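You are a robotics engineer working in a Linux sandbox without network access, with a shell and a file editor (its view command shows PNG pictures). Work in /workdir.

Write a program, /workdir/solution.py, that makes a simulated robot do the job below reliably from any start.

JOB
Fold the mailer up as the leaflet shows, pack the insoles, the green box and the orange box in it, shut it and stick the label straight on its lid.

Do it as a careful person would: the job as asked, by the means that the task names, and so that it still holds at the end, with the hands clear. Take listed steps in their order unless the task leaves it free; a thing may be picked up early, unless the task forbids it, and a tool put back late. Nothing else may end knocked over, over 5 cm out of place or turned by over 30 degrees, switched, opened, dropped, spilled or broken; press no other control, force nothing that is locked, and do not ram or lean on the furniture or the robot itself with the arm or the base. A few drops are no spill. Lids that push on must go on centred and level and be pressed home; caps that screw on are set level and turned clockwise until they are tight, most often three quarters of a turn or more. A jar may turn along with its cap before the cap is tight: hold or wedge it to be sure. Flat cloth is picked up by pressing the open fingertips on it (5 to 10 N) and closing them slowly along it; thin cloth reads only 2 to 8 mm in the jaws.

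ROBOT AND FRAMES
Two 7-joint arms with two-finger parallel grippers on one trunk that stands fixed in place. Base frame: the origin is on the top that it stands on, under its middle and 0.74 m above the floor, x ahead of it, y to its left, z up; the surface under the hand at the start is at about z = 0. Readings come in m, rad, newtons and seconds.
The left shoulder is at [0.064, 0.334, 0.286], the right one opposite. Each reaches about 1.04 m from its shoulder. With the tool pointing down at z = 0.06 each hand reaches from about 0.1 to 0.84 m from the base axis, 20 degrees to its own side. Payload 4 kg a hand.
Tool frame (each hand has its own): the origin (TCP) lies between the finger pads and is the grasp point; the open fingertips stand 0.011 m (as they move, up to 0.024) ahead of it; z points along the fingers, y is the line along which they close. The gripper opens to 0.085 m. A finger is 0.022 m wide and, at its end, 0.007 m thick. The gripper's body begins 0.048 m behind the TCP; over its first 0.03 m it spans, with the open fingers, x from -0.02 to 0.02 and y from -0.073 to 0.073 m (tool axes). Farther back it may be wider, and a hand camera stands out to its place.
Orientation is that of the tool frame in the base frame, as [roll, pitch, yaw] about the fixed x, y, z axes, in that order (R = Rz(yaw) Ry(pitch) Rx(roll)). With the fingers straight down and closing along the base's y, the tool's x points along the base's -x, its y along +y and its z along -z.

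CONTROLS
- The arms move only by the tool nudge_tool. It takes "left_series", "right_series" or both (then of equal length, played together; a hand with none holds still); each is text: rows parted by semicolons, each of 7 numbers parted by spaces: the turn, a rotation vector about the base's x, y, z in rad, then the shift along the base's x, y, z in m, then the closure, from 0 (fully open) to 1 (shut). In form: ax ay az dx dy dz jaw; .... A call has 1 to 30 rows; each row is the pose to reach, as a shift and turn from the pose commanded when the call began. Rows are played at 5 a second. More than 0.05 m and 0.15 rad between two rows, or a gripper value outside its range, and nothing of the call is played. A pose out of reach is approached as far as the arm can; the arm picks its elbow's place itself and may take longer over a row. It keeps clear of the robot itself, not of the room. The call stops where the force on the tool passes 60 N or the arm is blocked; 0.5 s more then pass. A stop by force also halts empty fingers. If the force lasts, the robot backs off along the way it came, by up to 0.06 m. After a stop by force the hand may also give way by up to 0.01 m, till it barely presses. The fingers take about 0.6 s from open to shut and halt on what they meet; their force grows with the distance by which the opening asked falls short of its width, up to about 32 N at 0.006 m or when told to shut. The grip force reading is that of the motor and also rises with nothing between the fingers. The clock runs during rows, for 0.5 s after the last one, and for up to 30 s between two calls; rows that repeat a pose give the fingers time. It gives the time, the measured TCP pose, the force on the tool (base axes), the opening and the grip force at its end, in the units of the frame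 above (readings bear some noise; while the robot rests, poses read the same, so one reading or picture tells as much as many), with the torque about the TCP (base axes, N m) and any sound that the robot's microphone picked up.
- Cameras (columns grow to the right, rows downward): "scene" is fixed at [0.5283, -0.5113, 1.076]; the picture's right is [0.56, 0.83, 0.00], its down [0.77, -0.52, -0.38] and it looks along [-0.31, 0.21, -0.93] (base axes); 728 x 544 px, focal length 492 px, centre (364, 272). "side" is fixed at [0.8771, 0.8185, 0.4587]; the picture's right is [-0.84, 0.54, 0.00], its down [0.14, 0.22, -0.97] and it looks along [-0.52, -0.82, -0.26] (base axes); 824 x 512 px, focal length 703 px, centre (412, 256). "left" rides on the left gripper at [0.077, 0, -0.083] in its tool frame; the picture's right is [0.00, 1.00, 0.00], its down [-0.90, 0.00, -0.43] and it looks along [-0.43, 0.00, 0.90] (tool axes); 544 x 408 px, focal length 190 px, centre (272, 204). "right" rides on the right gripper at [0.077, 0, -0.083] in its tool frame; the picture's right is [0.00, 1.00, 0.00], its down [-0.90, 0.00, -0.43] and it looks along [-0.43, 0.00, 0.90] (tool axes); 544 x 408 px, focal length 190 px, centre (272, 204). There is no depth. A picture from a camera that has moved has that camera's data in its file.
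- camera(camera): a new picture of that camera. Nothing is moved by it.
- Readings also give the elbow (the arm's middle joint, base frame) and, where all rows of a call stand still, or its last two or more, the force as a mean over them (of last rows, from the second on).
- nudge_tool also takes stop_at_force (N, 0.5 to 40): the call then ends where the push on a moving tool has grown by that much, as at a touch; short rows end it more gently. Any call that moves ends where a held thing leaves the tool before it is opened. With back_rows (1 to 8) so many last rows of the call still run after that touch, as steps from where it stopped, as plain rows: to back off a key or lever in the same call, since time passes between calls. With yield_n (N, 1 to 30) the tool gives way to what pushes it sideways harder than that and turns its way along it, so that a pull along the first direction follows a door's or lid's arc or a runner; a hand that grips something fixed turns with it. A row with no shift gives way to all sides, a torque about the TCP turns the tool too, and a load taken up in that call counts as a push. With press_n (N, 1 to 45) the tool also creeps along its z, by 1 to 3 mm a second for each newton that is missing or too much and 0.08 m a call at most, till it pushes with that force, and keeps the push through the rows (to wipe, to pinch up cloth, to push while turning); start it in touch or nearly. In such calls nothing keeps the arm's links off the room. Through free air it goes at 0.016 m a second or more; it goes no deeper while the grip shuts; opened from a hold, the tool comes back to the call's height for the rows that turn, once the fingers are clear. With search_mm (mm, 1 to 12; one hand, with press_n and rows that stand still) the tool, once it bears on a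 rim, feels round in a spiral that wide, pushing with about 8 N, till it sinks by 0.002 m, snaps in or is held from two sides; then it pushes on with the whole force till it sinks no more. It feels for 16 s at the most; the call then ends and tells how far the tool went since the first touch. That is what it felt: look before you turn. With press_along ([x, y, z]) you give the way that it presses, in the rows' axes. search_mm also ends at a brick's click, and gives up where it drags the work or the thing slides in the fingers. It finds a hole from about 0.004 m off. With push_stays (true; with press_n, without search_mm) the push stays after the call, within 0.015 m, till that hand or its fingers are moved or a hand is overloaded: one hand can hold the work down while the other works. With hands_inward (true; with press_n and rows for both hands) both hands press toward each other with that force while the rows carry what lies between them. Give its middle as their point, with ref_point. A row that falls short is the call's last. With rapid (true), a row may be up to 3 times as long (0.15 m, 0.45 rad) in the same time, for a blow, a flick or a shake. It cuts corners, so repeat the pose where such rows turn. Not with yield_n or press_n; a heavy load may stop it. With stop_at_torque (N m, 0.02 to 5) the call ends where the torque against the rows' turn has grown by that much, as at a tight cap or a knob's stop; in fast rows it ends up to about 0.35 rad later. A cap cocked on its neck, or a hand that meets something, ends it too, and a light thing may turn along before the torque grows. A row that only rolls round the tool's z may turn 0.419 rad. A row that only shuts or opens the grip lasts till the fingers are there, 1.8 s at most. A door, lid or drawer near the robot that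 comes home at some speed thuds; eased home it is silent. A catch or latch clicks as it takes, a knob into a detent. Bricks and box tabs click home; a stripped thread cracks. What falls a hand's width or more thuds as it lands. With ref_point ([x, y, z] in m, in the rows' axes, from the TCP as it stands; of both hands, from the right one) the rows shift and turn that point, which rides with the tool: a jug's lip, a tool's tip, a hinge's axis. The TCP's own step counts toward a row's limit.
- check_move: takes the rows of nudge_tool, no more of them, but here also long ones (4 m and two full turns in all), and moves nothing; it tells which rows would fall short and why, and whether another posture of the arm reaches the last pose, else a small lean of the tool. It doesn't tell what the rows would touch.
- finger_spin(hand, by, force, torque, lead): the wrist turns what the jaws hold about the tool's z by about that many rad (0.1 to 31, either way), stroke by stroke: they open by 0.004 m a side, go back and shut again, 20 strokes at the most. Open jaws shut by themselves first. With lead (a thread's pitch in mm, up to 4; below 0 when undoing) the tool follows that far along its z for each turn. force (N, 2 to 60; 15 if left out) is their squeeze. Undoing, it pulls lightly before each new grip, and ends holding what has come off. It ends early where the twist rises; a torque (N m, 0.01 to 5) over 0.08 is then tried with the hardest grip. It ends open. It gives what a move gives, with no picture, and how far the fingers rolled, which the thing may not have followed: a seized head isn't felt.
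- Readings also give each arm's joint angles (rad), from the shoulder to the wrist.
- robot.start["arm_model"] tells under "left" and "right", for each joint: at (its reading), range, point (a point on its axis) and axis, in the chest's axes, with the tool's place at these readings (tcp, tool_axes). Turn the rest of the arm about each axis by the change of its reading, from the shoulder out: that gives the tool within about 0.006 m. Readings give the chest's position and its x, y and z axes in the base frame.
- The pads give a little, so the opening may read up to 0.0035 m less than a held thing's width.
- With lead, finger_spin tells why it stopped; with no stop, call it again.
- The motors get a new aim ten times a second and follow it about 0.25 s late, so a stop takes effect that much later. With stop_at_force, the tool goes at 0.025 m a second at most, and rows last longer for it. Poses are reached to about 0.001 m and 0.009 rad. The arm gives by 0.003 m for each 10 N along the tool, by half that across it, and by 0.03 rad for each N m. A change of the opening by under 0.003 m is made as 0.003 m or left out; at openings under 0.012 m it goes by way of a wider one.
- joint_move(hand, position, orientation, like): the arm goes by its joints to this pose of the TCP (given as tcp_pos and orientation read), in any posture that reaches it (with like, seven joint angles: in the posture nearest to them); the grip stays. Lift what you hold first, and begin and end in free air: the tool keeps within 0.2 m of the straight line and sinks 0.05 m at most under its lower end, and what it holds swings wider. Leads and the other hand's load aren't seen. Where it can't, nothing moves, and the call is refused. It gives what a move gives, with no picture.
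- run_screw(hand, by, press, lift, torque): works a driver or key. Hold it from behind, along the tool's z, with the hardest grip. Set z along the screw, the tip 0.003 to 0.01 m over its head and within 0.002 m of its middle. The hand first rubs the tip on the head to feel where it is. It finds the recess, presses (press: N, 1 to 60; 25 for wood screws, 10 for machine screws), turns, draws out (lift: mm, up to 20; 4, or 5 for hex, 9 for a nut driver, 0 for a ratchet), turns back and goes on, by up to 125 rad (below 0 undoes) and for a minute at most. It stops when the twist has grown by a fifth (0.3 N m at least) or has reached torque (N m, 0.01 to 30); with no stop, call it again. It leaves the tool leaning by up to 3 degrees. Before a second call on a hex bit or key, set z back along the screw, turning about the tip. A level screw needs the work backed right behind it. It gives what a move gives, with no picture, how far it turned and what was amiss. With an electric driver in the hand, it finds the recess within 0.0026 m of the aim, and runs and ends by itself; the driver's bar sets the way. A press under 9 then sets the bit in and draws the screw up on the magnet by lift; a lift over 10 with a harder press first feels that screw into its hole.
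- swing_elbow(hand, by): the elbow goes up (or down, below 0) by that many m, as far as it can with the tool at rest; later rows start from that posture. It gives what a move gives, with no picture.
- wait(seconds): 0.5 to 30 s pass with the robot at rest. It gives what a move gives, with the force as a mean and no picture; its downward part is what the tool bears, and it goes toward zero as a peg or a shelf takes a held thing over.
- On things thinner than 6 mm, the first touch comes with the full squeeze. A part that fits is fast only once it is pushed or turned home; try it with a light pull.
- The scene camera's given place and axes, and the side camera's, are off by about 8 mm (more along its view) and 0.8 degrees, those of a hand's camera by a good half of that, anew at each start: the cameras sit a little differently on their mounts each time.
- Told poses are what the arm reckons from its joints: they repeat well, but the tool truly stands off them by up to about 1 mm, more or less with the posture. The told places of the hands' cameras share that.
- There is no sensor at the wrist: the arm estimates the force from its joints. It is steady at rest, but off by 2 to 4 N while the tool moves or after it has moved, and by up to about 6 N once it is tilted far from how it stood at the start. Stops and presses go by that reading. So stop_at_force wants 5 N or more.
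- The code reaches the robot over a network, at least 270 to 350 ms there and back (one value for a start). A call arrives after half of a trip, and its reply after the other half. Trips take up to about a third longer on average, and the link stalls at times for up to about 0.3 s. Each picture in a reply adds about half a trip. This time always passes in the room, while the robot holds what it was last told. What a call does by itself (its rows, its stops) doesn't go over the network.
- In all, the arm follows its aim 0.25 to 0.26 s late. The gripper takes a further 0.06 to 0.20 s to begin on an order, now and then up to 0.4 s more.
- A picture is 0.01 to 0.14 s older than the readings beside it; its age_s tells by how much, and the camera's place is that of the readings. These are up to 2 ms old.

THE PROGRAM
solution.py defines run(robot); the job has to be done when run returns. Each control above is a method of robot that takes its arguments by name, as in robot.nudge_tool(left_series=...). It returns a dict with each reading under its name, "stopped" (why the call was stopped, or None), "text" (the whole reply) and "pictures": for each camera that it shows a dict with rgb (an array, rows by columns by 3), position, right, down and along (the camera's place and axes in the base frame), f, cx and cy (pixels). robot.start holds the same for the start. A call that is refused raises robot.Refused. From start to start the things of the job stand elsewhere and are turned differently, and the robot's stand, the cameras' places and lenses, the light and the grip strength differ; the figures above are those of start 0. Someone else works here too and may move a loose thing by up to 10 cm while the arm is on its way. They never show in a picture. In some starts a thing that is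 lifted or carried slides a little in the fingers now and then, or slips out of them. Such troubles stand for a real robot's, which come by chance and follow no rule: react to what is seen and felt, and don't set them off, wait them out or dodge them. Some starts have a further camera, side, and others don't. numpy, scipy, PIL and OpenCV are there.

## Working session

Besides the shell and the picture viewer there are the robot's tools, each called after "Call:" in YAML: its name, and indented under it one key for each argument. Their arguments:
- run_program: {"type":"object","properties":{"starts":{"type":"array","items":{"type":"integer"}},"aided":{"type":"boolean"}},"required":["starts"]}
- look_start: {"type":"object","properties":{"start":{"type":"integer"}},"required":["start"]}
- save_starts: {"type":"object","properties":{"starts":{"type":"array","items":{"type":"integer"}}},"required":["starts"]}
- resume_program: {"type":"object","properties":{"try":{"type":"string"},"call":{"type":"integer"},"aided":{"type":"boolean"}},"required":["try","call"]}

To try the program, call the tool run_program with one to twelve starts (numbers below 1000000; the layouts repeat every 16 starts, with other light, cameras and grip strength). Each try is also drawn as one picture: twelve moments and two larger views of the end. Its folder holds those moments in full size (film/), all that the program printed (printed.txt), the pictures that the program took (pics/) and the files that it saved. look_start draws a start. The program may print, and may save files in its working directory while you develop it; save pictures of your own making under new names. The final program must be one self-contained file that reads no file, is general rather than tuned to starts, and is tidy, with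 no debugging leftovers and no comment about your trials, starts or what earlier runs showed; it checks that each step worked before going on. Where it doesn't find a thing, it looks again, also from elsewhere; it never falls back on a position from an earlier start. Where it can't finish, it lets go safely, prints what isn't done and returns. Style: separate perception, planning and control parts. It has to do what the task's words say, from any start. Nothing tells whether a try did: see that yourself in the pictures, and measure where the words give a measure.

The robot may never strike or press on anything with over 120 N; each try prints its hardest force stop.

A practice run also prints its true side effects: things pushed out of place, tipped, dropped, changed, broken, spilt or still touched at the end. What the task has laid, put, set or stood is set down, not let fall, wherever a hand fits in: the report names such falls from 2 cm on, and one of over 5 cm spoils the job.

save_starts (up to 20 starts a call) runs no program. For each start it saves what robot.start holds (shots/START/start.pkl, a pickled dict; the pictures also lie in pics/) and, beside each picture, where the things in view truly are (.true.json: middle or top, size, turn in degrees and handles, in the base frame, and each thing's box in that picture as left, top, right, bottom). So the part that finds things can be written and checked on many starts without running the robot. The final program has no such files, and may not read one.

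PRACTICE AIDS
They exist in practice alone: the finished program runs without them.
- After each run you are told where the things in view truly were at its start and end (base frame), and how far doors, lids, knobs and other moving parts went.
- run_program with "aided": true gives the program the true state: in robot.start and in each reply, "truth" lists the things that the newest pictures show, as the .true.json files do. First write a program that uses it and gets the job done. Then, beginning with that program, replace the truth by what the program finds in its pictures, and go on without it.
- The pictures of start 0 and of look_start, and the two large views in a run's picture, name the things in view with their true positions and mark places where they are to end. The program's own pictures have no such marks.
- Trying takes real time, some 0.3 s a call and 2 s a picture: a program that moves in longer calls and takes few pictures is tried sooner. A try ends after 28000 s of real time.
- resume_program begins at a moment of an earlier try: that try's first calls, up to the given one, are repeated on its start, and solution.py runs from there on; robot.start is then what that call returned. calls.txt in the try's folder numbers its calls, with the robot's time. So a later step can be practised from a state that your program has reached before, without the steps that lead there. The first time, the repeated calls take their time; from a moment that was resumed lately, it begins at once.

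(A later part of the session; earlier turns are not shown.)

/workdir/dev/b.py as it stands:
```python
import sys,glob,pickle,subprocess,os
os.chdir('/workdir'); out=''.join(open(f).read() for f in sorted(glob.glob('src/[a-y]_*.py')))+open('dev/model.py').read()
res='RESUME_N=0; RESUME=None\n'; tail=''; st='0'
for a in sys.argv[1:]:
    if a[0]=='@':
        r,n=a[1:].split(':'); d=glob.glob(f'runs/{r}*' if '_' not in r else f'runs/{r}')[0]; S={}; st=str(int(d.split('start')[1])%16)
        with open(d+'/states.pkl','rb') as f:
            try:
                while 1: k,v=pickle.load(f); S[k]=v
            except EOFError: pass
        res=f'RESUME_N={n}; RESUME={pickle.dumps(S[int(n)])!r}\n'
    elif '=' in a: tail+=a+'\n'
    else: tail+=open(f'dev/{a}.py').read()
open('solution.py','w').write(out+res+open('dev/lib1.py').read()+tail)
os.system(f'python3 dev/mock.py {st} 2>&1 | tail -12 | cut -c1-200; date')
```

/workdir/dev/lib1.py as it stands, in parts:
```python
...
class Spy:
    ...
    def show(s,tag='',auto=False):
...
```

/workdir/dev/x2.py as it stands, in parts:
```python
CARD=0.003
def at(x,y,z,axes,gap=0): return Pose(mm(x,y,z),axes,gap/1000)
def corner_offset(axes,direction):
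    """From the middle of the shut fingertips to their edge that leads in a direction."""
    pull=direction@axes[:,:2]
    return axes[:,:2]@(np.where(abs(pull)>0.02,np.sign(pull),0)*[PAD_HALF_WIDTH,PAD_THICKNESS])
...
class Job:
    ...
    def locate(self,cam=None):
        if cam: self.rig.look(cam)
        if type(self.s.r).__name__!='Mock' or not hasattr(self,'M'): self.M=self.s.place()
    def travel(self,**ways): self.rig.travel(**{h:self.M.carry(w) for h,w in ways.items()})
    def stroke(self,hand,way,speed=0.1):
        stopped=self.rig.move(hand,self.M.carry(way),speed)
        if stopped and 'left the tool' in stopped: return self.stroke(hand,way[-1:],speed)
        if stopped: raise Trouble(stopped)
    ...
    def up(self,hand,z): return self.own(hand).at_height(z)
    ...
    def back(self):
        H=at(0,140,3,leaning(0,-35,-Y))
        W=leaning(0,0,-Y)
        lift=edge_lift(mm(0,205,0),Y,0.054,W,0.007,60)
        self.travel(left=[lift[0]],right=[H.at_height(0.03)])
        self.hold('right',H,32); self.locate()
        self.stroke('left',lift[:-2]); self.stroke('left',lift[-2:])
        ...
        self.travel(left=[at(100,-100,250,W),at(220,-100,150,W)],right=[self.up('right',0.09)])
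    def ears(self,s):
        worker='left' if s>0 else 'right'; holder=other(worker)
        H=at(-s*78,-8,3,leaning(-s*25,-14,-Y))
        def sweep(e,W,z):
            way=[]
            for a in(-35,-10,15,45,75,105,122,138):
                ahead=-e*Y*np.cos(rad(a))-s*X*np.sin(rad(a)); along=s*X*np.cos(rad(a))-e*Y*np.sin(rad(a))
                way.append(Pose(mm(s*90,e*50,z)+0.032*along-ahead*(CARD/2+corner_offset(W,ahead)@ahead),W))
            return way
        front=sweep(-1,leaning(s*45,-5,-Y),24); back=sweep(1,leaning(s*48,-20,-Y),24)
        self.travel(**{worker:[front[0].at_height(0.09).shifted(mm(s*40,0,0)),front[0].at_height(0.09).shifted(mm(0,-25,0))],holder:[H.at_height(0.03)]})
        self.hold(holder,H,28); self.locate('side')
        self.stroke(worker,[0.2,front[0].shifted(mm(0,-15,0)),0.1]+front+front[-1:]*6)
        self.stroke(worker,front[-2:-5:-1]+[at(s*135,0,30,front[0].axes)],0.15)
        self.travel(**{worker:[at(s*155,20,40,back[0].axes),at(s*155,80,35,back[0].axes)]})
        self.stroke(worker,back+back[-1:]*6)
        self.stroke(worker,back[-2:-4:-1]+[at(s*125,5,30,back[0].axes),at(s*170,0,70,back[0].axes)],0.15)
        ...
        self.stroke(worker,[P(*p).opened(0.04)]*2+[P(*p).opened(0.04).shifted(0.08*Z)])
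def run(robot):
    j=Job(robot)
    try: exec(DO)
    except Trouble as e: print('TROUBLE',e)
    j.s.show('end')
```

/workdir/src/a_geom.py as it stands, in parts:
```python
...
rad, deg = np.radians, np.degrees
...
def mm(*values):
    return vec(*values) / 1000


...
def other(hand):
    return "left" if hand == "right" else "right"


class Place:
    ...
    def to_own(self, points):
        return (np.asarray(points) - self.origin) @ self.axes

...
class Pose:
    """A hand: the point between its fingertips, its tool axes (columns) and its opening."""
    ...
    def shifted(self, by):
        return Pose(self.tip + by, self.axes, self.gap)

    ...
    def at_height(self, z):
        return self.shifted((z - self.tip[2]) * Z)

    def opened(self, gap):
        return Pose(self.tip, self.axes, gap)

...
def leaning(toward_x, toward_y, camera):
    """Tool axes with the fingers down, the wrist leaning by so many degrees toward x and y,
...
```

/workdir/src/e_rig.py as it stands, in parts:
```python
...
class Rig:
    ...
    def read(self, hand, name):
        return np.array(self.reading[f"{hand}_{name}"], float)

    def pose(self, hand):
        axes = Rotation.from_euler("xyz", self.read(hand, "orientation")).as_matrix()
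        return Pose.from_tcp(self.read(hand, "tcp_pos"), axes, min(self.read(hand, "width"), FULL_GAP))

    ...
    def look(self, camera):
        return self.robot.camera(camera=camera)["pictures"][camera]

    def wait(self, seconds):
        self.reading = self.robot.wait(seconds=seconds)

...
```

Call:
resume_program:
  try: "029_start0"
  call: 52
  aided: true

```text
start 0: the program ran to its end; ended at 164 s after 15 calls; force stops 0; side effects: order box is still touched; picture: runs/030_start0/film.png
truly, at the start (base frame, m): mailer middle [0.221, -0.22, 0.002], turned 96.0 degrees; insoles middle [0.16, -0.588, 0.017], turned -103.0 degrees; mailer inside top [0.217, -0.221, 0.003], turned 96.0 degrees; green box middle [0.081, -0.571, 0.017], turned -103.0 degrees; orange box middle [-0.002, -0.552, 0.017], turned -103.0 degrees; label middle [0.225, 0.164, 0.075], turned 73.0 degrees; work t-shirt middle [-0.052, -0.832, 0.048], its own corners (two of the hem, then the upper outer ends) [[-0.061, -0.738, 0.008], [-0.033, -0.842, 0.006], [-0.181, -0.751, 0.016], [0.007, -0.763, 0.005]], the middle of its top edge [-0.085, -0.942, 0.008], 12% lying open; mailer right front ear middle [0.288, -0.102, 0.002], turned to -0.0 degrees (shut 90.0, open 0.0); laundry tub middle [-0.075, -0.84, 0.043], turned -180.0 degrees; mailer right inner wall middle [0.202, -0.03, 0.002], turned to -0.0 degrees (shut 90.0, open 0.0); mailer right wall top middle [0.206, -0.063, 0.002], turned to -0.0 degrees (shut 90.0, open 0.0); mailer right outer wall middle [0.209, -0.097, 0.002], turned to -0.0 degrees (shut 90.0, open 0.0); mailer front wall middle [0.3, -0.212, 0.002], turned to 0.0 degrees (shut 90.0, open 0.0); label feeder middle [0.178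, 0.179, 0.038], turned 73.0 degrees; goods board middle [0.086, -0.572, 0.005], turned -103.0 degrees; mailer right back ear middle [0.133, -0.117, 0.002], turned to 0.0 degrees (shut 90.0, open 0.0)
truly, at the end (base frame, m): mailer middle [0.286, -0.157, 0.002], turned 89.0 degrees; insoles middle [0.16, -0.588, 0.017], turned -103.0 degrees; mailer inside top [0.282, -0.157, 0.003], turned 89.0 degrees; green box middle [0.081, -0.571, 0.017], turned -103.0 degrees; orange box middle [-0.002, -0.552, 0.017], turned -103.0 degrees; label middle [0.225, 0.164, 0.075], turned 73.0 degrees; mailer left outer wall middle [0.283, -0.281, 0.002], turned to 0.7 degrees (shut 90.0, open 0.0); mailer left front ear middle [0.344, -0.269, 0.029], turned to -11.8 degrees (shut 90.0, open 0.0); mailer left wall top middle [0.282, -0.315, 0.002], turned to -1.0 degrees (shut 90.0, open 0.0); mailer right inner wall middle [0.288, -0.053, 0.065], turned to 71.9 degrees (shut 90.0, open 0.0); mailer left back ear middle [0.22, -0.265, 0.028], turned to -22.4 degrees (shut 90.0, open 0.0); mailer right lid wing middle [0.217, -0.051, 0.107], turned to 1.4 degrees (shut 90.0, open 0.0); mailer right wall top middle [0.289, -0.025, 0.052], turned to 38.2 degrees (shut 90.0, open 0.0); mailer front wall middle [0.343, -0.158, 0.031], turned to 75.5 degrees (shut 90.0, open 0.0); mailer left inner wall middle [0.282, -0.348, 0.003], turned to 0.9 degrees (shut 90.0, open 0.0); mailer right front ear middle [0.324, -0.062, 0.035], turned to 74.5 degrees (shut 90.0, open 0.0)
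truly, parts that move: mailer right front ear turns from 90 (shut) to 0 (open) degrees: -0 at the start, -27.4 to 132.2 on the way, 74.5 at the end; mailer right inner wall turns from 90 (shut) to 0 (open) degrees: -0 at the start, -0 to 120.8 on the way, 71.9 at the end; mailer right wall top turns from 90 (shut) to 0 (open) degrees: -0 at the start, -0 to 72.6 on the way, 38.2 at the end; mailer right outer wall turns from 90 (shut) to 0 (open) degrees: -0 at the start, -0 to 92 on the way, 90.4 at the end; mailer front wall turns from 90 (shut) to 0 (open) degrees: 0 at the start, 0 to 146.2 on the way, 75.5 at the end; mailer right back ear turns from 90 (shut) to 0 (open) degrees: 0 at the start, -49.7 to 136.4 on the way, 89.9 at the end; mailer back wall turns from 90 (shut) to 0 (open) degrees: -0 at the start, -0 to 154.1 on the way, 80.9 at the end; mailer lid turns from 90 (shut) to 0 (open) degrees: -0 at the start, -3.2 to 13.4 on the way, 1.5 at the end
[53] t1 t140 M(286,-162,2|88|0) Ef+=96 Eb+=98 O+=92 T+=11 I+=42 Ef-=-12 Eb-=-22 |l F(2,2,4) e(-0,1,1) |r F(1,1,27) e(1,1,7) 
[54] t1 t141 Eb+=96 T+=33 I+=53 
[55] t1 t143 Ef+=90 Eb+=90 O+=90 T+=54 
[56] t1 t144 T+=70 
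[57] t1 t145 T+=73 I+=64 
[58] t1 t147 T+=71 I+=80 |l w19.2 
  STOP 59 stopped in row 2 (left hand): the held thing left the tool; the commanded pose is now the measured one
[59] t1 t148 T+=66 I+=97 |r F(-1,-0,6) e(0,0,0) 
[61] t1 t151 T+=64 I+=104 
  STOP 62 stopped in row 1 (left hand): the held thing left the tool; the commanded pose is now the measured one
[62] t1 t153 T+=56 I+=116 
[64] t1 t155 I+=121 
[65] t1 t161 T+=58 |l w9.1 
[67] end t164 M(286,-157,2|89|0) F=76 Ef+=74 T+=38 I+=72 Ef-=-12 Eb-=-22 |l w40.3 |r F(-1,-0,4) e(-0,-0,0)
```

```bash
cd /workdir && cat > dev/x3.py <<'E'
def t1(j,s=1):
    worker='left'
    def Q(x,z,lean,gap):
        W=leaning(s*lean,-10,-Y); out=W[:,1]*np.sign(W[0,1]*s)
        return Pose(mm(s*x,-3,z)+out*gap/2000,W,gap/1000)
    for way in ([(83,76,35,18)],[(85,71,15,15)],[(87,67,0,12)],[(87,64,0,12)],[(87,61,0,12)],[(87,58,0,12)],[(87,55,0,12)],[(87,52,0,12)],[(87,48,0,12)]):
        j.stroke(worker,[Q(*b) for b in way],0.03); j.s.show()
    j.rig.look('right'); j.rig.wait(5)
    for way in ([(87,66,0,12),(78,60,0,18)],[(78,44,0,18)],[(78,32,0,18)],[(81,32,0,18)],[(84,32,0,18)]):
        j.stroke(worker,[Q(*b) for b in way],0.03)
    p=Q(84,32,0,12)
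    j.stroke(worker,[p.opened(0)]*2); j.rig.look('right')
    j.stroke(worker,[p.opened(0.04)]*2+[p.opened(0.04).shifted(0.08*Z)])
E
python3 dev/b.py x2 x3 @029:52 'DO="t1(j)"'
```

```text
mock ok, t 25
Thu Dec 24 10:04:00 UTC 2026
```

Call:
resume_program:
  try: "029_start0"
  call: 52
  aided: true

```text
start 0: the program ran to its end; ended at 171 s after 20 calls; force stops 0; side effects: order box is still touched; picture: runs/031_start0/film.png
truly, at the start (base frame, m): mailer middle [0.221, -0.22, 0.002], turned 96.0 degrees; insoles middle [0.16, -0.588, 0.017], turned -103.0 degrees; mailer inside top [0.217, -0.221, 0.003], turned 96.0 degrees; green box middle [0.081, -0.571, 0.017], turned -103.0 degrees; orange box middle [-0.002, -0.552, 0.017], turned -103.0 degrees; label middle [0.225, 0.164, 0.075], turned 73.0 degrees; work t-shirt middle [-0.052, -0.832, 0.048], its own corners (two of the hem, then the upper outer ends) [[-0.061, -0.738, 0.008], [-0.033, -0.842, 0.006], [-0.181, -0.751, 0.016], [0.007, -0.763, 0.005]], the middle of its top edge [-0.085, -0.942, 0.008], 12% lying open; mailer right front ear middle [0.288, -0.102, 0.002], turned to -0.0 degrees (shut 90.0, open 0.0); laundry tub middle [-0.075, -0.84, 0.043], turned -180.0 degrees; mailer right inner wall middle [0.202, -0.03, 0.002], turned to -0.0 degrees (shut 90.0, open 0.0); mailer right wall top middle [0.206, -0.063, 0.002], turned to -0.0 degrees (shut 90.0, open 0.0); mailer right outer wall middle [0.209, -0.097, 0.002], turned to -0.0 degrees (shut 90.0, open 0.0); mailer front wall middle [0.3, -0.212, 0.002], turned to 0.0 degrees (shut 90.0, open 0.0); label feeder middle [0.178, 0.179, 0.038], turned 73.0 degrees; goods board middle [0.086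, -0.572, 0.005], turned -103.0 degrees; mailer right back ear middle [0.133, -0.117, 0.002], turned to 0.0 degrees (shut 90.0, open 0.0)
truly, at the end (base frame, m): mailer middle [0.287, -0.159, 0.002], turned 89.0 degrees; insoles middle [0.16, -0.588, 0.017], turned -103.0 degrees; mailer inside top [0.283, -0.159, 0.003], turned 89.0 degrees; green box middle [0.081, -0.571, 0.017], turned -103.0 degrees; label middle [0.225, 0.164, 0.075], turned 73.0 degrees; mailer left outer wall middle [0.284, -0.283, 0.002], turned to 0.8 degrees (shut 90.0, open 0.0); mailer left front ear middle [0.345, -0.271, 0.028], turned to -11.8 degrees (shut 90.0, open 0.0); mailer right inner wall middle [0.289, -0.051, 0.069], turned to 75.3 degrees (shut 90.0, open 0.0); mailer left wall top middle [0.284, -0.317, 0.002], turned to -1.0 degrees (shut 90.0, open 0.0); mailer left back ear middle [0.221, -0.267, 0.028], turned to -22.4 degrees (shut 90.0, open 0.0); mailer right lid wing middle [0.217, -0.053, 0.107], turned to 1.4 degrees (shut 90.0, open 0.0); mailer right wall top middle [0.289, -0.026, 0.052], turned to 25.8 degrees (shut 90.0, open 0.0); mailer front wall middle [0.344, -0.16, 0.031], turned to 74.8 degrees (shut 90.0, open 0.0); mailer right front ear middle [0.325, -0.064, 0.035], turned to 74.0 degrees (shut 90.0, open 0.0); mailer left inner wall middle [0.283, -0.35, 0.003], turned to 0.9 degrees (shut 90.0, open 0.0); mailer right back ear middle [0.253, -0.063, 0.034], turned to 75.9 degrees (shut 90.0, open 0.0)
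truly, parts that move: mailer right front ear turns from 90 (shut) to 0 (open) degrees: -0 at the start, -0 to 95.7 on the way, 74 at the end; mailer right inner wall turns from 90 (shut) to 0 (open) degrees: -0 at the start, -0 to 132.9 on the way, 75.3 at the end; mailer right wall top turns from 90 (shut) to 0 (open) degrees: -0 at the start, -0 to 54.8 on the way, 25.8 at the end; mailer right outer wall turns from 90 (shut) to 0 (open) degrees: -0 at the start, -0 to 91.8 on the way, 90.5 at the end; mailer front wall turns from 90 (shut) to 0 (open) degrees: 0 at the start, 0 to 74.8 on the way, 74.8 at the end; mailer right back ear turns from 90 (shut) to 0 (open) degrees: 0 at the start, 0 to 97 on the way, 75.9 at the end; mailer left outer wall turns from 90 (shut) to 0 (open) degrees: 0.2 at the start, 0.1 to 0.8 on the way, 0.8 at the end; mailer left front ear turns from 90 (shut) to 0 (open) degrees: -11.8 at the start, -11.8 to -11.8 on the way, -11.8 at the end
[53]  t140 M(286,-162,2|88|0) F=74 Ef+=96 Eb+=97 O+=92 T+=11 I+=42 Ef-=-12 Eb-=-22 |l F(2,2,4) e(-0,1,2) |r F(1,1,27) e(1,1,7) 
[54]  t142 M(286,-162,2|88|0) F=74 Ef+=89 Eb+=89 O+=90 T+=13 I+=64 Ef-=-12 Eb-=-22 |l F(1,1,7) e(-1,-0,3) |r F(1,1,27) e(1,1,7) 
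[55]  t144 M(286,-162,2|88|0) F=74 Ef+=88 Eb+=88 O+=86 T+=13 I+=91 Ef-=-12 Eb-=-22 |l F(0,-1,4) e(0,-2,3) |r F(1,1,27) e(1,1,7) 
[56]  t145 M(286,-162,2|88|0) F=74 Ef+=88 Eb+=88 O+=87 T+=13 I+=104 Ef-=-12 Eb-=-22 |l F(0,-1,5) e(-0,-2,3) |r F(0,1,27) e(1,1,7) 
[57]  t146 M(286,-162,2|88|0) F=74 Ef+=88 Eb+=88 O+=86 T+=12 I+=116 Ef-=-12 Eb-=-22 |l F(-0,-2,6) e(-0,-2,3) |r F(0,1,27) e(1,1,7) 
[58]  t147 M(286,-162,2|88|0) F=74 Ef+=88 Eb+=89 O+=87 T+=12 I+=119 Ef-=-12 Eb-=-22 |l F(-1,-1,9) e(-1,-1,5) |r F(1,1,27) e(1,1,7) 
[59]  t148 M(286,-162,2|88|0) F=74 Ef+=89 Eb+=89 O+=88 T+=12 I+=124 Ef-=-12 Eb-=-22 |l F(-3,-1,11) e(-2,-1,7) |r F(0,1,27) e(1,1,7) 
[60]  t149 M(286,-162,2|88|0) F=74 Ef+=90 Eb+=90 O+=90 T+=12 I+=133 Ef-=-12 Eb-=-22 |l F(-6,-2,10) e(-3,-1,6) |l w13.5 |r F(1,1,27) e(1,1,7) 
[61]  t150 M(286,-162,2|88|0) F=74 Ef+=90 Eb+=90 O+=90 T+=16 I+=132 Ef-=-12 Eb-=-22 |l F(-6,-1,13) e(-4,-1,8) |r F(1,1,27) e(1,1,7) 
[63] t1 t157 T+=30 I+=127 |l F(-6,-2,8) e(-3,-1,5) 
[64] t1 t159 O+=89 T+=18 I+=107 
[65] t1 t160 O+=90 T+=24 I+=128 
[66] t1 t162 T+=30 |l F(-4,-0,-1) e(-0,-0,-0) |l w26.5 
  STOP 67 stopped in row 1 (left hand): the held thing left the tool; the commanded pose is now the measured one
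[67] t1 t164 M(286,-158,2|88|0) T+=37 I+=124 |l w19.2 |r F(-2,-0,7) e(0,0,0) 
[69] t1 t166 M(286,-154,2|89|0) 
[70] t1 t168 M(287,-158,2|89|0) T+=52 |l F(7,0,1) e(3,-1,-0) |l w10.9 
[72] end t171 M(287,-159,2|89|0) F=75 Ef+=74 Eb+=76 T+=26 I+=75 Ef-=-12 Eb-=-22 |l w40.3 |r F(-1,-0,5) e(0,0,-0)
```

```bash
cd /workdir && python3 - <<'E'
s=open('dev/x3.py').read()
s=s.replace("[(85,71,15,15)],[(87,67,0,12)],[(87,64,0,12)],[(87,61,0,12)],[(87,58,0,12)],[(87,55,0,12)],[(87,52,0,12)],[(87,48,0,12)]","[(79,68,25,18),(78,62,15,18),(78,57,8,18)],[(80,76,8,18),(87,76,8,0),(87,76,8,0)],[(85,67,0,0)],[(83,64,0,0)],[(83,61,0,0)],[(83,58,0,0)],[(83,55,0,0)],[(83,51,0,0)],[(83,47,0,0)]")
s=s.replace("[(87,66,0,12),(78,60,0,18)]","[(83,72,0,0),(78,72,0,18),(78,72,0,18),(78,60,0,18)]")
s=s.replace("; j.s.show()","; print(j.rig.read('left','force'))")
open('dev/x3.py','w').write(s)
E
python3 dev/b.py x2 x3 @029:52 'DO="t1(j)"'
```

```text
mock ok, t 28
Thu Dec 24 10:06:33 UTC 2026
```

Call:
resume_program:
  try: "029_start0"
  call: 52
  aided: true

```text
start 0: the program ran to its end; ended at 150 s after 8 calls; force stops 0; side effects: order box is still touched; order box right inner is still touched; picture: runs/032_start0/film.png
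truly, at the start (base frame, m): mailer middle [0.221, -0.22, 0.002], turned 96.0 degrees; insoles middle [0.16, -0.588, 0.017], turned -103.0 degrees; mailer inside top [0.217, -0.221, 0.003], turned 96.0 degrees; green box middle [0.081, -0.571, 0.017], turned -103.0 degrees; orange box middle [-0.002, -0.552, 0.017], turned -103.0 degrees; label middle [0.225, 0.164, 0.075], turned 73.0 degrees; work t-shirt middle [-0.052, -0.832, 0.048], its own corners (two of the hem, then the upper outer ends) [[-0.061, -0.738, 0.008], [-0.033, -0.842, 0.006], [-0.181, -0.751, 0.016], [0.007, -0.763, 0.005]], the middle of its top edge [-0.085, -0.942, 0.008], 12% lying open; mailer right front ear middle [0.288, -0.102, 0.002], turned to -0.0 degrees (shut 90.0, open 0.0); laundry tub middle [-0.075, -0.84, 0.043], turned -180.0 degrees; mailer right inner wall middle [0.202, -0.03, 0.002], turned to -0.0 degrees (shut 90.0, open 0.0); mailer right wall top middle [0.206, -0.063, 0.002], turned to -0.0 degrees (shut 90.0, open 0.0); mailer right outer wall middle [0.209, -0.097, 0.002], turned to -0.0 degrees (shut 90.0, open 0.0); mailer front wall middle [0.3, -0.212, 0.002], turned to 0.0 degrees (shut 90.0, open 0.0); label feeder middle [0.178, 0.179, 0.038], turned 73.0 degrees; goods board middle [0.086, -0.572, 0.005], turned -103.0 degrees; mailer right back ear middle [0.133, -0.117, 0.002], turned to 0.0 degrees (shut 90.0, open 0.0)
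truly, at the end (base frame, m): mailer middle [0.286, -0.162, 0.002], turned 88.0 degrees; insoles middle [0.16, -0.588, 0.017], turned -103.0 degrees; mailer inside top [0.282, -0.162, 0.003], turned 88.0 degrees; green box middle [0.081, -0.571, 0.017], turned -103.0 degrees; label middle [0.225, 0.164, 0.075], turned 73.0 degrees; mailer right inner wall middle [0.288, -0.086, 0.062], turned to 56.3 degrees (shut 90.0, open 0.0); mailer right wall top middle [0.289, -0.055, 0.063], turned to 55.3 degrees (shut 90.0, open 0.0); mailer left outer wall middle [0.282, -0.286, 0.002], turned to 0.2 degrees (shut 90.0, open 0.0); mailer left front ear middle [0.344, -0.274, 0.028], turned to -11.8 degrees (shut 90.0, open 0.0); mailer right outer wall middle [0.289, -0.06, 0.031], turned to 74.7 degrees (shut 90.0, open 0.0); mailer right front ear middle [0.325, -0.072, 0.035], turned to 88.7 degrees (shut 90.0, open 0.0); mailer right back ear middle [0.254, -0.069, 0.035], turned to 84.7 degrees (shut 90.0, open 0.0); mailer left wall top middle [0.281, -0.319, 0.002], turned to -1.0 degrees (shut 90.0, open 0.0); mailer left back ear middle [0.219, -0.269, 0.028], turned to -22.5 degrees (shut 90.0, open 0.0); mailer right lid wing middle [0.218, -0.055, 0.107], turned to 1.4 degrees (shut 90.0, open 0.0); mailer front wall middle [0.343, -0.163, 0.031], turned to 74.5 degrees (shut 90.0, open 0.0)
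truly, parts that move: mailer right front ear turns from 90 (shut) to 0 (open) degrees: -0 at the start, -0 to 95.9 on the way, 88.7 at the end; mailer right inner wall turns from 90 (shut) to 0 (open) degrees: -0 at the start, -0 to 64.2 on the way, 56.3 at the end; mailer right wall top turns from 90 (shut) to 0 (open) degrees: -0 at the start, -0 to 62.1 on the way, 55.3 at the end; mailer right outer wall turns from 90 (shut) to 0 (open) degrees: -0 at the start, -0 to 91.9 on the way, 74.7 at the end; mailer front wall turns from 90 (shut) to 0 (open) degrees: 0 at the start, 0 to 74.5 on the way, 74.5 at the end; mailer right back ear turns from 90 (shut) to 0 (open) degrees: 0 at the start, 0 to 97.3 on the way, 84.7 at the end; mailer left outer wall turns from 90 (shut) to 0 (open) degrees: 0.2 at the start, 0.2 to 0.2 on the way, 0.2 at the end; mailer left front ear turns from 90 (shut) to 0 (open) degrees: -11.8 at the start, -11.8 to -11.8 on the way, -11.8 at the end
[-1.7  2.5  3.7]
[53] t1 t140 M(286,-162,2|88|0) F=74 Ef+=96 Eb+=97 O+=92 T+=11 I+=43 Ef-=-12 Eb-=-22 |l F(2,2,4) e(-1,1,1) |r F(1,1,27) e(1,1,7) 
[-0.7  1.7  6.6]
[54] t1 t142 Ef+=90 Eb+=89 O+=89 T+=62 I+=64 
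[0.3 1.2 1. ]
[55] t1 t144 Ef+=84 Eb+=85 O+=76 T+=43 I+=43 
[-0.4  0.3  2.6]
[56] t1 t146 O+=72 T+=54 I+=53 
[0.3 1.2 5.8]
[57] t1 t147 T+=57 
[1.7 1.1 8.5]
[58] t1 t148 Ef+=87 |l F(1,-2,8) e(0,-1,5) 
[ 2.7  0.4 13.8]
[59] t1 t149 Ef+=89 O+=74 T+=55 I+=56 |l F(0,-3,14) e(-0,-0,8) 
  TXT 60 left hand out of reach, approached as far as the arm can: row 1 (row 1: joint 6, 7 at its end (1 is at the shoulder); short by 0.005 m and 0.017 rad)
TROUBLE out of reach
[60] end t150 M(286,-162,2|88|0) F=74 Ef+=89 Eb+=85 O+=75 T+=55 I+=56 Ef-=-12 Eb-=-22 |l F(0,-3,14) e(0,0,0) |r F(0,1,27) e(1,1,7)
```

```bash
cd /workdir && cat > dev/x3.py <<'E'
def t1(j,s=1):
    worker='left'
    def Q(x,z,lean,gap):
        W=leaning(s*lean,-10,-Y); out=W[:,1]*np.sign(W[0,1]*s)
        return Pose(mm(s*x,-3,z)+out*gap/2000,W,gap/1000)
    for way in ([(83,76,35,18),(79,68,25,18),(79,62,25,18),(79,57,25,18)],[(82,61,25,14),(84,64,35,14)],[(84,60,35,14)],[(84,57,35,14)],[(84,53,35,14)],[(84,49,35,14)],[(84,44,35,14)]):
        j.stroke(worker,[Q(*b) for b in way],0.03); print(j.rig.read('left','force'),j.M.to_own(j.rig.pose('left').tip))
    j.rig.look('right'); j.rig.wait(5); print(j.rig.read('left','joint angles'))
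    for way in ([(84,58,35,14),(79,57,25,18),(78,52,8,18)],[(78,44,0,18)],[(78,32,0,18)],[(81,32,0,15)]):
        j.stroke(worker,[Q(*b) for b in way],0.03)
    p=Q(83.5,32,0,12)
    j.stroke(worker,[p.opened(0)]*2); j.rig.look('right')
    j.stroke(worker,[p.opened(0.04)]*2+[p.opened(0.04).shifted(0.08*Z)])
E
python3 dev/b.py x2 x3 @029:52 'DO="t1(j)"'
```

```text
mock ok, t 23
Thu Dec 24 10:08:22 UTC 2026
```

Call:
resume_program:
  try: "029_start0"
  call: 52
  aided: true

```text
start 0: the program ran to its end; ended at 166 s after 16 calls; force stops 0; side effects: order box is still touched; picture: runs/033_start0/film.png
truly, at the start (base frame, m): mailer middle [0.221, -0.22, 0.002], turned 96.0 degrees; insoles middle [0.16, -0.588, 0.017], turned -103.0 degrees; mailer inside top [0.217, -0.221, 0.003], turned 96.0 degrees; green box middle [0.081, -0.571, 0.017], turned -103.0 degrees; orange box middle [-0.002, -0.552, 0.017], turned -103.0 degrees; label middle [0.225, 0.164, 0.075], turned 73.0 degrees; work t-shirt middle [-0.052, -0.832, 0.048], its own corners (two of the hem, then the upper outer ends) [[-0.061, -0.738, 0.008], [-0.033, -0.842, 0.006], [-0.181, -0.751, 0.016], [0.007, -0.763, 0.005]], the middle of its top edge [-0.085, -0.942, 0.008], 12% lying open; mailer right front ear middle [0.288, -0.102, 0.002], turned to -0.0 degrees (shut 90.0, open 0.0); laundry tub middle [-0.075, -0.84, 0.043], turned -180.0 degrees; mailer right inner wall middle [0.202, -0.03, 0.002], turned to -0.0 degrees (shut 90.0, open 0.0); mailer right wall top middle [0.206, -0.063, 0.002], turned to -0.0 degrees (shut 90.0, open 0.0); mailer right outer wall middle [0.209, -0.097, 0.002], turned to -0.0 degrees (shut 90.0, open 0.0); mailer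 front wall middle [0.3, -0.212, 0.002], turned to 0.0 degrees (shut 90.0, open 0.0); label feeder middle [0.178, 0.179, 0.038], turned 73.0 degrees; goods board middle [0.086, -0.572, 0.005], turned -103.0 degrees; mailer right back ear middle [0.133, -0.117, 0.002], turned to 0.0 degrees (shut 90.0, open 0.0)
truly, at the end (base frame, m): mailer middle [0.286, -0.162, 0.002], turned 88.0 degrees; insoles middle [0.16, -0.588, 0.017], turned -103.0 degrees; mailer inside top [0.282, -0.162, 0.003], turned 88.0 degrees; green box middle [0.081, -0.571, 0.017], turned -103.0 degrees; label middle [0.225, 0.164, 0.075], turned 73.0 degrees; mailer left outer wall middle [0.282, -0.286, 0.002], turned to 0.6 degrees (shut 90.0, open 0.0); mailer left front ear middle [0.343, -0.275, 0.028], turned to -11.8 degrees (shut 90.0, open 0.0); mailer right inner wall middle [0.29, -0.055, 0.068], turned to 64.8 degrees (shut 90.0, open 0.0); mailer left wall top middle [0.281, -0.32, 0.002], turned to -1.0 degrees (shut 90.0, open 0.0); mailer left back ear middle [0.219, -0.269, 0.028], turned to -22.4 degrees (shut 90.0, open 0.0); mailer right lid wing middle [0.218, -0.055, 0.107], turned to 1.4 degrees (shut 90.0, open 0.0); mailer right wall top middle [0.291, -0.029, 0.052], turned to 38.6 degrees (shut 90.0, open 0.0); mailer front wall middle [0.343, -0.164, 0.031], turned to 75.2 degrees (shut 90.0, open 0.0); mailer right front ear middle [0.326, -0.067, 0.035], turned to 74.0 degrees (shut 90.0, open 0.0); mailer left inner wall middle [0.28, -0.352, 0.002], turned to 0.9 degrees (shut 90.0, open 0.0); mailer right back ear middle [0.254, -0.065, 0.034], turned to 75.5 degrees (shut 90.0, open 0.0)
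truly, parts that move: mailer right front ear turns from 90 (shut) to 0 (open) degrees: -0 at the start, -0 to 92.4 on the way, 74 at the end; mailer right inner wall turns from 90 (shut) to 0 (open) degrees: -0 at the start, -0 to 119.6 on the way, 64.8 at the end; mailer right wall top turns from 90 (shut) to 0 (open) degrees: -0 at the start, -0 to 68.9 on the way, 38.6 at the end; mailer right outer wall turns from 90 (shut) to 0 (open) degrees: -0 at the start, -0 to 91 on the way, 90.4 at the end; mailer front wall turns from 90 (shut) to 0 (open) degrees: 0 at the start, 0 to 75.2 on the way, 75.2 at the end; mailer right back ear turns from 90 (shut) to 0 (open) degrees: 0 at the start, 0 to 93 on the way, 75.5 at the end; mailer left outer wall turns from 90 (shut) to 0 (open) degrees: 0.2 at the start, 0.2 to 0.6 on the way, 0.6 at the end; mailer left front ear turns from 90 (shut) to 0 (open) degrees: -11.8 at the start, -11.8 to -11.8 on the way, -11.8 at the end
[-0.8  2.7  9.1] [ 0.0858 -0.0033  0.0574]
[53] t1 t141 M(286,-162,2|88|0) F=74 Ef+=92 Eb+=91 O+=91 T+=54 I+=69 Ef-=-12 Eb-=-22 |l F(3,1,9) e(-1,-0,4) |r F(0,1,27) e(1,1,7) 
[0.5 2.5 0.1] [ 0.0899 -0.0038  0.0603]
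[54] t1 t143 Ef+=89 Eb+=89 O+=89 T+=27 I+=102 
[-0.5  2.7  6. ] [ 0.0894 -0.0037  0.0591]
[55] t1 t144 T+=30 I+=104 |l F(3,1,6) e(-0,-1,3) 
[0.3 2.4 8.5] [ 0.0894 -0.0038  0.0573]
[56] t1 t145 T+=40 I+=105 
[ 0.3  3.3 12.2] [ 0.0891 -0.0037  0.0546]
[57] t1 t147 T+=51 I+=99 |l F(3,-0,12) e(-1,-1,6) |l w16.4 
[-0.8  4.  18.8] [ 0.0883 -0.0039  0.054 ]
[58] t1 t148 T+=53 |l F(4,1,19) e(-1,-1,9) 
[-0.8  5.3 26.8] [ 0.0882 -0.004   0.0523]
[59] t1 t149 T+=64 |l F(5,1,27) e(-1,-1,12) |l w17.7 
[ 0.316  0.721 -0.445  2.152  1.815 -0.314 -2.407]
[61] t1 t155 T+=69 I+=90 
[62] t1 t158 T+=44 I+=100 |l w18.5 
[63] t1 t160 T+=56 I+=102 
[64] t1 t161 T+=58 I+=108 
[65] t1 t162 I+=111 
[66] t1 t163 O+=90 T+=60 I+=120 |l w9.1 
[68] end t166 M(286,-162,2|88|0) F=75 Ef+=74 Eb+=76 T+=39 I+=65 Ef-=-12 Eb-=-22 |l w40.0 |r F(0,1,28) e(1,1,7)
```

```bash
cd /workdir && cat > dev/x3.py <<'E'
def t1(j,s=1):
    worker='left'
    def Q(x,z,lean,gap):
        W=leaning(s*lean,-10,-Y); out=W[:,1]*np.sign(W[0,1]*s)
        return Pose(mm(s*x,-3,z)+out*gap/2000,W,gap/1000)
    for way in ([(83,76,35,18),(79,68,25,18),(78,62,15,18)],[(80,60,5,15)],[(81,57,0,15)],[(81,54,0,15)],[(81,51,0,15)],[(81,48,0,15)],[(81,44,0,15)]):
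        j.stroke(worker,[Q(*b) for b in way],0.03); print(j.rig.read('left','force'),j.M.to_own(j.rig.pose('left').tip),j.rig.read('left','width'))
    j.rig.look('right'); j.rig.wait(3)
    for way in ([(81,32,0,15)],):
        j.stroke(worker,[Q(*b) for b in way],0.03)
    p=Q(83.5,32,0,12)
    j.stroke(worker,[p.opened(0)]*2); j.rig.look('right')
    j.stroke(worker,[p.opened(0.04)]*2+[p.opened(0.04).shifted(0.08*Z)])
E
python3 dev/b.py x2 x3 @029:52 'DO="t1(j)"'
```

```text
mock ok, t 16
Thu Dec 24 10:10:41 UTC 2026
```

Call:
resume_program:
  try: "029_start0"
  call: 52
  aided: true

```text
start 0: the program ran to its end; ended at 160 s after 14 calls; force stops 0; side effects: order box is still touched; picture: runs/034_start0/film.png
truly, at the start (base frame, m): mailer middle [0.221, -0.22, 0.002], turned 96.0 degrees; insoles middle [0.16, -0.588, 0.017], turned -103.0 degrees; mailer inside top [0.217, -0.221, 0.003], turned 96.0 degrees; green box middle [0.081, -0.571, 0.017], turned -103.0 degrees; orange box middle [-0.002, -0.552, 0.017], turned -103.0 degrees; label middle [0.225, 0.164, 0.075], turned 73.0 degrees; work t-shirt middle [-0.052, -0.832, 0.048], its own corners (two of the hem, then the upper outer ends) [[-0.061, -0.738, 0.008], [-0.033, -0.842, 0.006], [-0.181, -0.751, 0.016], [0.007, -0.763, 0.005]], the middle of its top edge [-0.085, -0.942, 0.008], 12% lying open; mailer right front ear middle [0.288, -0.102, 0.002], turned to -0.0 degrees (shut 90.0, open 0.0); laundry tub middle [-0.075, -0.84, 0.043], turned -180.0 degrees; mailer right inner wall middle [0.202, -0.03, 0.002], turned to -0.0 degrees (shut 90.0, open 0.0); mailer right wall top middle [0.206, -0.063, 0.002], turned to -0.0 degrees (shut 90.0,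 open 0.0); mailer right outer wall middle [0.209, -0.097, 0.002], turned to -0.0 degrees (shut 90.0, open 0.0); mailer front wall middle [0.3, -0.212, 0.002], turned to 0.0 degrees (shut 90.0, open 0.0); label feeder middle [0.178, 0.179, 0.038], turned 73.0 degrees; goods board middle [0.086, -0.572, 0.005], turned -103.0 degrees; mailer right back ear middle [0.133, -0.117, 0.002], turned to 0.0 degrees (shut 90.0, open 0.0)
truly, at the end (base frame, m): mailer middle [0.286, -0.161, 0.002], turned 88.0 degrees; insoles middle [0.16, -0.588, 0.017], turned -103.0 degrees; mailer inside top [0.282, -0.161, 0.003], turned 88.0 degrees; green box middle [0.081, -0.571, 0.017], turned -103.0 degrees; label middle [0.225, 0.164, 0.075], turned 73.0 degrees; mailer left outer wall middle [0.282, -0.285, 0.002], turned to 0.2 degrees (shut 90.0, open 0.0); mailer left front ear middle [0.343, -0.274, 0.028], turned to -11.8 degrees (shut 90.0, open 0.0); mailer right inner wall middle [0.289, -0.055, 0.069], turned to 64.2 degrees (shut 90.0, open 0.0); mailer left wall top middle [0.281, -0.319, 0.002], turned to -1.0 degrees (shut 90.0, open 0.0); mailer left back ear middle [0.219, -0.269, 0.028], turned to -22.4 degrees (shut 90.0, open 0.0); mailer right lid wing middle [0.218, -0.055, 0.107], turned to 1.4 degrees (shut 90.0, open 0.0); mailer right wall top middle [0.29, -0.029, 0.052], turned to 38.1 degrees (shut 90.0, open 0.0); mailer front wall middle [0.343, -0.163, 0.031], turned to 75.1 degrees (shut 90.0, open 0.0); mailer right front ear middle [0.326, -0.067, 0.035], turned to 73.9 degrees (shut 90.0, open 0.0); mailer left inner wall middle [0.28, -0.352, 0.002], turned to 0.9 degrees (shut 90.0, open 0.0); mailer right back ear middle [0.254, -0.065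, 0.034], turned to 75.6 degrees (shut 90.0, open 0.0)
truly, parts that move: mailer right front ear turns from 90 (shut) to 0 (open) degrees: -0 at the start, -0 to 93.4 on the way, 73.9 at the end; mailer right inner wall turns from 90 (shut) to 0 (open) degrees: -0 at the start, -0 to 117.8 on the way, 64.2 at the end; mailer right wall top turns from 90 (shut) to 0 (open) degrees: -0 at the start, -0 to 71 on the way, 38.1 at the end; mailer right outer wall turns from 90 (shut) to 0 (open) degrees: -0 at the start, -0 to 91 on the way, 90.2 at the end; mailer front wall turns from 90 (shut) to 0 (open) degrees: 0 at the start, 0 to 75.1 on the way, 75.1 at the end; mailer right back ear turns from 90 (shut) to 0 (open) degrees: 0 at the start, 0 to 93 on the way, 75.6 at the end; mailer left outer wall turns from 90 (shut) to 0 (open) degrees: 0.2 at the start, 0.2 to 0.2 on the way, 0.2 at the end; mailer left front ear turns from 90 (shut) to 0 (open) degrees: -11.8 at the start, -11.8 to -11.8 on the way, -11.8 at the end
[-1.9  2.7  5. ] [ 0.0859 -0.0034  0.0629] 0.0179
[53] t1 t141 M(286,-162,2|88|0) F=74 Ef+=90 Eb+=90 O+=90 T+=53 I+=52 Ef-=-12 Eb-=-22 |l F(3,2,5) e(-1,-0,3) |r F(1,1,27) e(1,1,7) 
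[-1.3  1.8  6.6] [ 0.0874 -0.0034  0.0624] 0.0164
[54] t1 t143 T+=61 I+=58 |l w16.4 
[-2.1  2.5  8. ] [ 0.0883 -0.0034  0.0608] 0.0161
[55] t1 t144 T+=68 
[-1.8  3.3  9.4] [ 0.088  -0.0035  0.0592] 0.0151
[56] t1 t145 Ef+=92 T+=70 I+=66 |l F(3,2,9) e(-0,-0,5) |l w15.1 
[-2.   3.2  9.8] [ 0.0873 -0.0037  0.0564] 0.0156
[57] t1 t146 Eb+=92 I+=73 
[-1.2  0.7  9.2] [ 0.0876 -0.0038  0.0531] 0.0156
[58] t1 t147 I+=82 
  STOP 59 stopped in row 1 (left hand): the held thing left the tool; the commanded pose is now the measured one
[59] t1 t149 Ef+=89 Eb+=89 T+=68 I+=93 |r F(-1,-0,6) e(0,0,0) 
[0.5 2.2 6. ] [ 0.088  -0.0038  0.0473] 0.0151
[60] t1 t150 I+=94 |l F(2,-0,6) e(-0,-1,3) 
[62] t1 t154 T+=66 I+=97 
[63] t1 t155 T+=63 I+=106 
[64] t1 t157 I+=117 |l w9.1 
[66] end t160 M(286,-161,2|88|0) F=75 Ef+=74 Eb+=76 T+=38 I+=64 Ef-=-12 Eb-=-22 |l w40.0 |r F(-0,-0,6) e(0,0,0)
```

```bash
cd /workdir && python3 - <<'E'
s=open('dev/x2.py').read()
a=s.index("    def ears(self,s):"); b=s.index("def run(robot)")
s=s[:a]+'''    def clamp(self,s):
        holder='right' if s>0 else 'left'
        H=at(-s*45,-49,3,leaning(-s*25,0,s*X),34)
        self.travel(**{holder:[self.up(holder,0.1),H.at_height(0.1)]})
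        self.stroke(holder,[0.15,H.at_height(0.03),H.at_height(0.02).opened(0.013),0.04,H.at_height(0.004).opened(0.013)]+[H.at_height(0.004).opened(0)]*2+[H.at_height(0.0).opened(0)])
        self.locate('side')
    def ears(self,s):
        worker='left' if s>0 else 'right'
        def sweep(e,lean,z,last):
            way=[at(s*127,e*y,z,leaning(s*48,lean,-Y)) for y in(86,24)]
            for a in(50,75,100,120,last-12,last):
                W=leaning(s*np.interp(a,[50,120],[48,38]),lean,-Y)
                ahead=-e*Y*np.cos(rad(a))-s*X*np.sin(rad(a)); along=s*X*np.cos(rad(a))-e*Y*np.sin(rad(a))
                way.append(Pose(mm(s*90,e*49,z)+0.031*along-ahead*(CARD/2+corner_offset(W,ahead)@ahead),W))
            return way
        front=sweep(-1,-5,20,145); back=sweep(1,-24,14,158)
        self.travel(**{worker:[back[0].at_height(0.07).shifted(mm(s*40,0,0))]})
        self.stroke(worker,back+back[-1:]*6)
        self.stroke(worker,back[-2:-5:-1]+[at(s*125,15,25,back[0].axes),at(s*160,0,45,back[0].axes)],0.15)
        self.travel(**{worker:[at(s*155,-86,35,front[0].axes)]})
        self.stroke(worker,front+front[-1:]*6)
        self.stroke(worker,front[-2:-5:-1]+[at(s*125,-15,25,front[0].axes),at(s*170,0,70,front[0].axes)],0.15)
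    def roll(self,s):
        worker='left' if s>0 else 'right'
        def Q(x,z,lean,gap):
            W=leaning(s*lean,-10,-Y); out=W[:,1]*np.sign(W[0,1]*s)
            return Pose(mm(s*x,-3,z)+out*gap/2000,W,gap/1000)
        def polar(*ar): return [Q(96+r*np.cos(rad(a)),-1+r*np.sin(rad(a)),35,0) for a,r in ar]
        self.travel(**{worker:[Q(243,48,35,0),Q(238,8,35,0)]})
        self.stroke(worker,polar((3,116),(11,111),(26,109),(45,108),(62,108),(78,108))+[0.15]+polar((60,108),(40,106),(30,98),(32,79)),0.09)
        self.stroke(worker,polar((50,78),(70,78),(85,78),(96,78)),0.08); self.rig.look('side')
        for way in ([(83,76,35,18),(79,68,25,18),(78,62,15,18)],[(78,57,8,18)],[(78,52,3,18)],[(78,44,0,18)],[(78,32,0,18)],[(81,32,0,15)]):
            self.stroke(worker,[Q(*b) for b in way],0.03)
        p=Q(83.5,32,0,12)
        self.stroke(worker,[p.opened(0)]*2); self.rig.look(other(worker))
        self.stroke(worker,[p.opened(0.04)]*2+[p.opened(0.04).shifted(0.08*Z)])
'''+s[b:]
open('dev/x2.py','w').write(s)
E
python3 dev/b.py x2 @029:41 'DO="j.clamp(1); j.ears(1); j.roll(1)"'; grep -n "" runs/029_start0/calls.txt | sed -n 38,44p
```

```text
mock ok, t 44
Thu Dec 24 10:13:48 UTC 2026
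38:38 102.6 s camera
39:39 107.6 s nudge_tool
40:40 108.9 s nudge_tool
41:41 110.2 s nudge_tool
42:42 112.6 s nudge_tool
43:43 114.4 s nudge_tool
44:44 114.8 s camera
```

Call:
resume_program:
  try: "029_start0"
  call: 41
  aided: true

```text
start 0: the program ran to its end; ended at 159 s after 22 calls; force stops 0; side effects: order box is still touched; order box front is still touched; picture: runs/035_start0/film.png
truly, at the start (base frame, m): mailer middle [0.221, -0.22, 0.002], turned 96.0 degrees; insoles middle [0.16, -0.588, 0.017], turned -103.0 degrees; mailer inside top [0.217, -0.221, 0.003], turned 96.0 degrees; green box middle [0.081, -0.571, 0.017], turned -103.0 degrees; orange box middle [-0.002, -0.552, 0.017], turned -103.0 degrees; label middle [0.225, 0.164, 0.075], turned 73.0 degrees; work t-shirt middle [-0.052, -0.832, 0.048], its own corners (two of the hem, then the upper outer ends) [[-0.061, -0.738, 0.008], [-0.033, -0.842, 0.006], [-0.181, -0.751, 0.016], [0.007, -0.763, 0.005]], the middle of its top edge [-0.085, -0.942, 0.008], 12% lying open; mailer right front ear middle [0.288, -0.102, 0.002], turned to -0.0 degrees (shut 90.0, open 0.0); laundry tub middle [-0.075, -0.84, 0.043], turned -180.0 degrees; mailer right inner wall middle [0.202, -0.03, 0.002], turned to -0.0 degrees (shut 90.0, open 0.0); mailer right wall top middle [0.206, -0.063, 0.002], turned to -0.0 degrees (shut 90.0, open 0.0); mailer right outer wall middle [0.209, -0.097, 0.002], turned to -0.0 degrees (shut 90.0, open 0.0); mailer front wall middle [0.3, -0.212, 0.002], turned to 0.0 degrees (shut 90.0, open 0.0); label feeder middle [0.178, 0.179, 0.038], turned 73.0 degrees; goods board middle [0.086, -0.572, 0.005], turned -103.0 degrees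; mailer right back ear middle [0.133, -0.117, 0.002], turned to 0.0 degrees (shut 90.0, open 0.0)
truly, at the end (base frame, m): mailer middle [0.284, -0.161, 0.002], turned 89.0 degrees; insoles middle [0.16, -0.588, 0.017], turned -103.0 degrees; mailer inside top [0.28, -0.161, 0.003], turned 89.0 degrees; green box middle [0.081, -0.571, 0.017], turned -103.0 degrees; label middle [0.225, 0.164, 0.075], turned 73.0 degrees; mailer front wall middle [0.333, -0.162, 0.032], turned to 90.2 degrees (shut 90.0, open 0.0); mailer left front ear middle [0.335, -0.273, 0.03], turned to -9.4 degrees (shut 90.0, open 0.0); mailer right lid wing middle [0.216, -0.056, 0.108], turned to 0.2 degrees (shut 90.0, open 0.0); mailer left outer wall middle [0.282, -0.285, 0.002], turned to 0.3 degrees (shut 90.0, open 0.0); mailer right back ear middle [0.252, -0.069, 0.034], turned to 84.6 degrees (shut 90.0, open 0.0); mailer right front ear middle [0.317, -0.059, 0.03], turned to 55.1 degrees (shut 90.0, open 0.0); mailer back wall middle [0.229, -0.16, 0.032], turned to 78.9 degrees (shut 90.0, open 0.0); mailer left wall top middle [0.282, -0.319, 0.002], turned to -0.8 degrees (shut 90.0, open 0.0); mailer lid middle [0.214, -0.16, 0.108], turned to -0.2 degrees (shut 90.0, open 0.0); mailer left back ear middle [0.221, -0.27, 0.029], turned to -19.5 degrees (shut 90.0, open 0.0); mailer tuck flap middle [0.21, -0.16, 0.181], turned to 23.1 degrees (shut 90.0, open 0.0)
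truly, parts that move: mailer right front ear turns from 90 (shut) to 0 (open) degrees: -0 at the start, -27.4 to 130.7 on the way, 55.1 at the end; mailer right inner wall turns from 90 (shut) to 0 (open) degrees: -0 at the start, -0 to 52.2 on the way, 22.8 at the end; mailer right wall top turns from 90 (shut) to 0 (open) degrees: -0 at the start, -1 to 2.3 on the way, -1 at the end; mailer right outer wall turns from 90 (shut) to 0 (open) degrees: -0 at the start, -0 to 0.4 on the way, 0.3 at the end; mailer front wall turns from 90 (shut) to 0 (open) degrees: 0 at the start, 0 to 146.2 on the way, 90.2 at the end; mailer right back ear turns from 90 (shut) to 0 (open) degrees: 0 at the start, -49.7 to 155.5 on the way, 84.6 at the end; mailer back wall turns from 90 (shut) to 0 (open) degrees: -0 at the start, -0 to 154.1 on the way, 78.9 at the end; mailer lid turns from 90 (shut) to 0 (open) degrees: -0 at the start, -3.2 to 13.4 on the way, -0.2 at the end
[42] travel t114 M(284,-161,2|89|0) F=71 K=23 Eb+=-22 I+=22 Ef-=-12 
[43] clamp t117 M(280,-160,2|89|0) F=90 B=82 Ef-=-9 Eb-=-22 |r F(-4,4,25) e(1,4,7) |r w2.9 
[46] ears t125 M(285,-163,2|89|0) B=80 Ef+=-9 Eb+=156 |r F(-10,-3,25) e(-1,0,7) 
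[47] ears t127 Eb+=85 
[48] travel t129 Eb-=-20 
[49] ears t133 Ef+=131 
[50] ears t136 Ef+=70 
[52] roll t143 |r F(-6,-2,28) e(1,0,7) 
[55] roll t148 M(284,-161,2|89|0) 
[58] roll t152 Ef+=67 
[59] roll t153 Ef+=63 
[60] roll t155 |r F(-5,-2,24) e(1,1,7) 
[61] roll t156 Eb+=88 |l w2.9 
[63] end t159 M(284,-161,2|89|0) F=90 B=79 Ef+=55 Eb+=85 Ef-=-9 Eb-=-20 |l w40.0 |r F(-5,-3,26) e(1,1,7)
```

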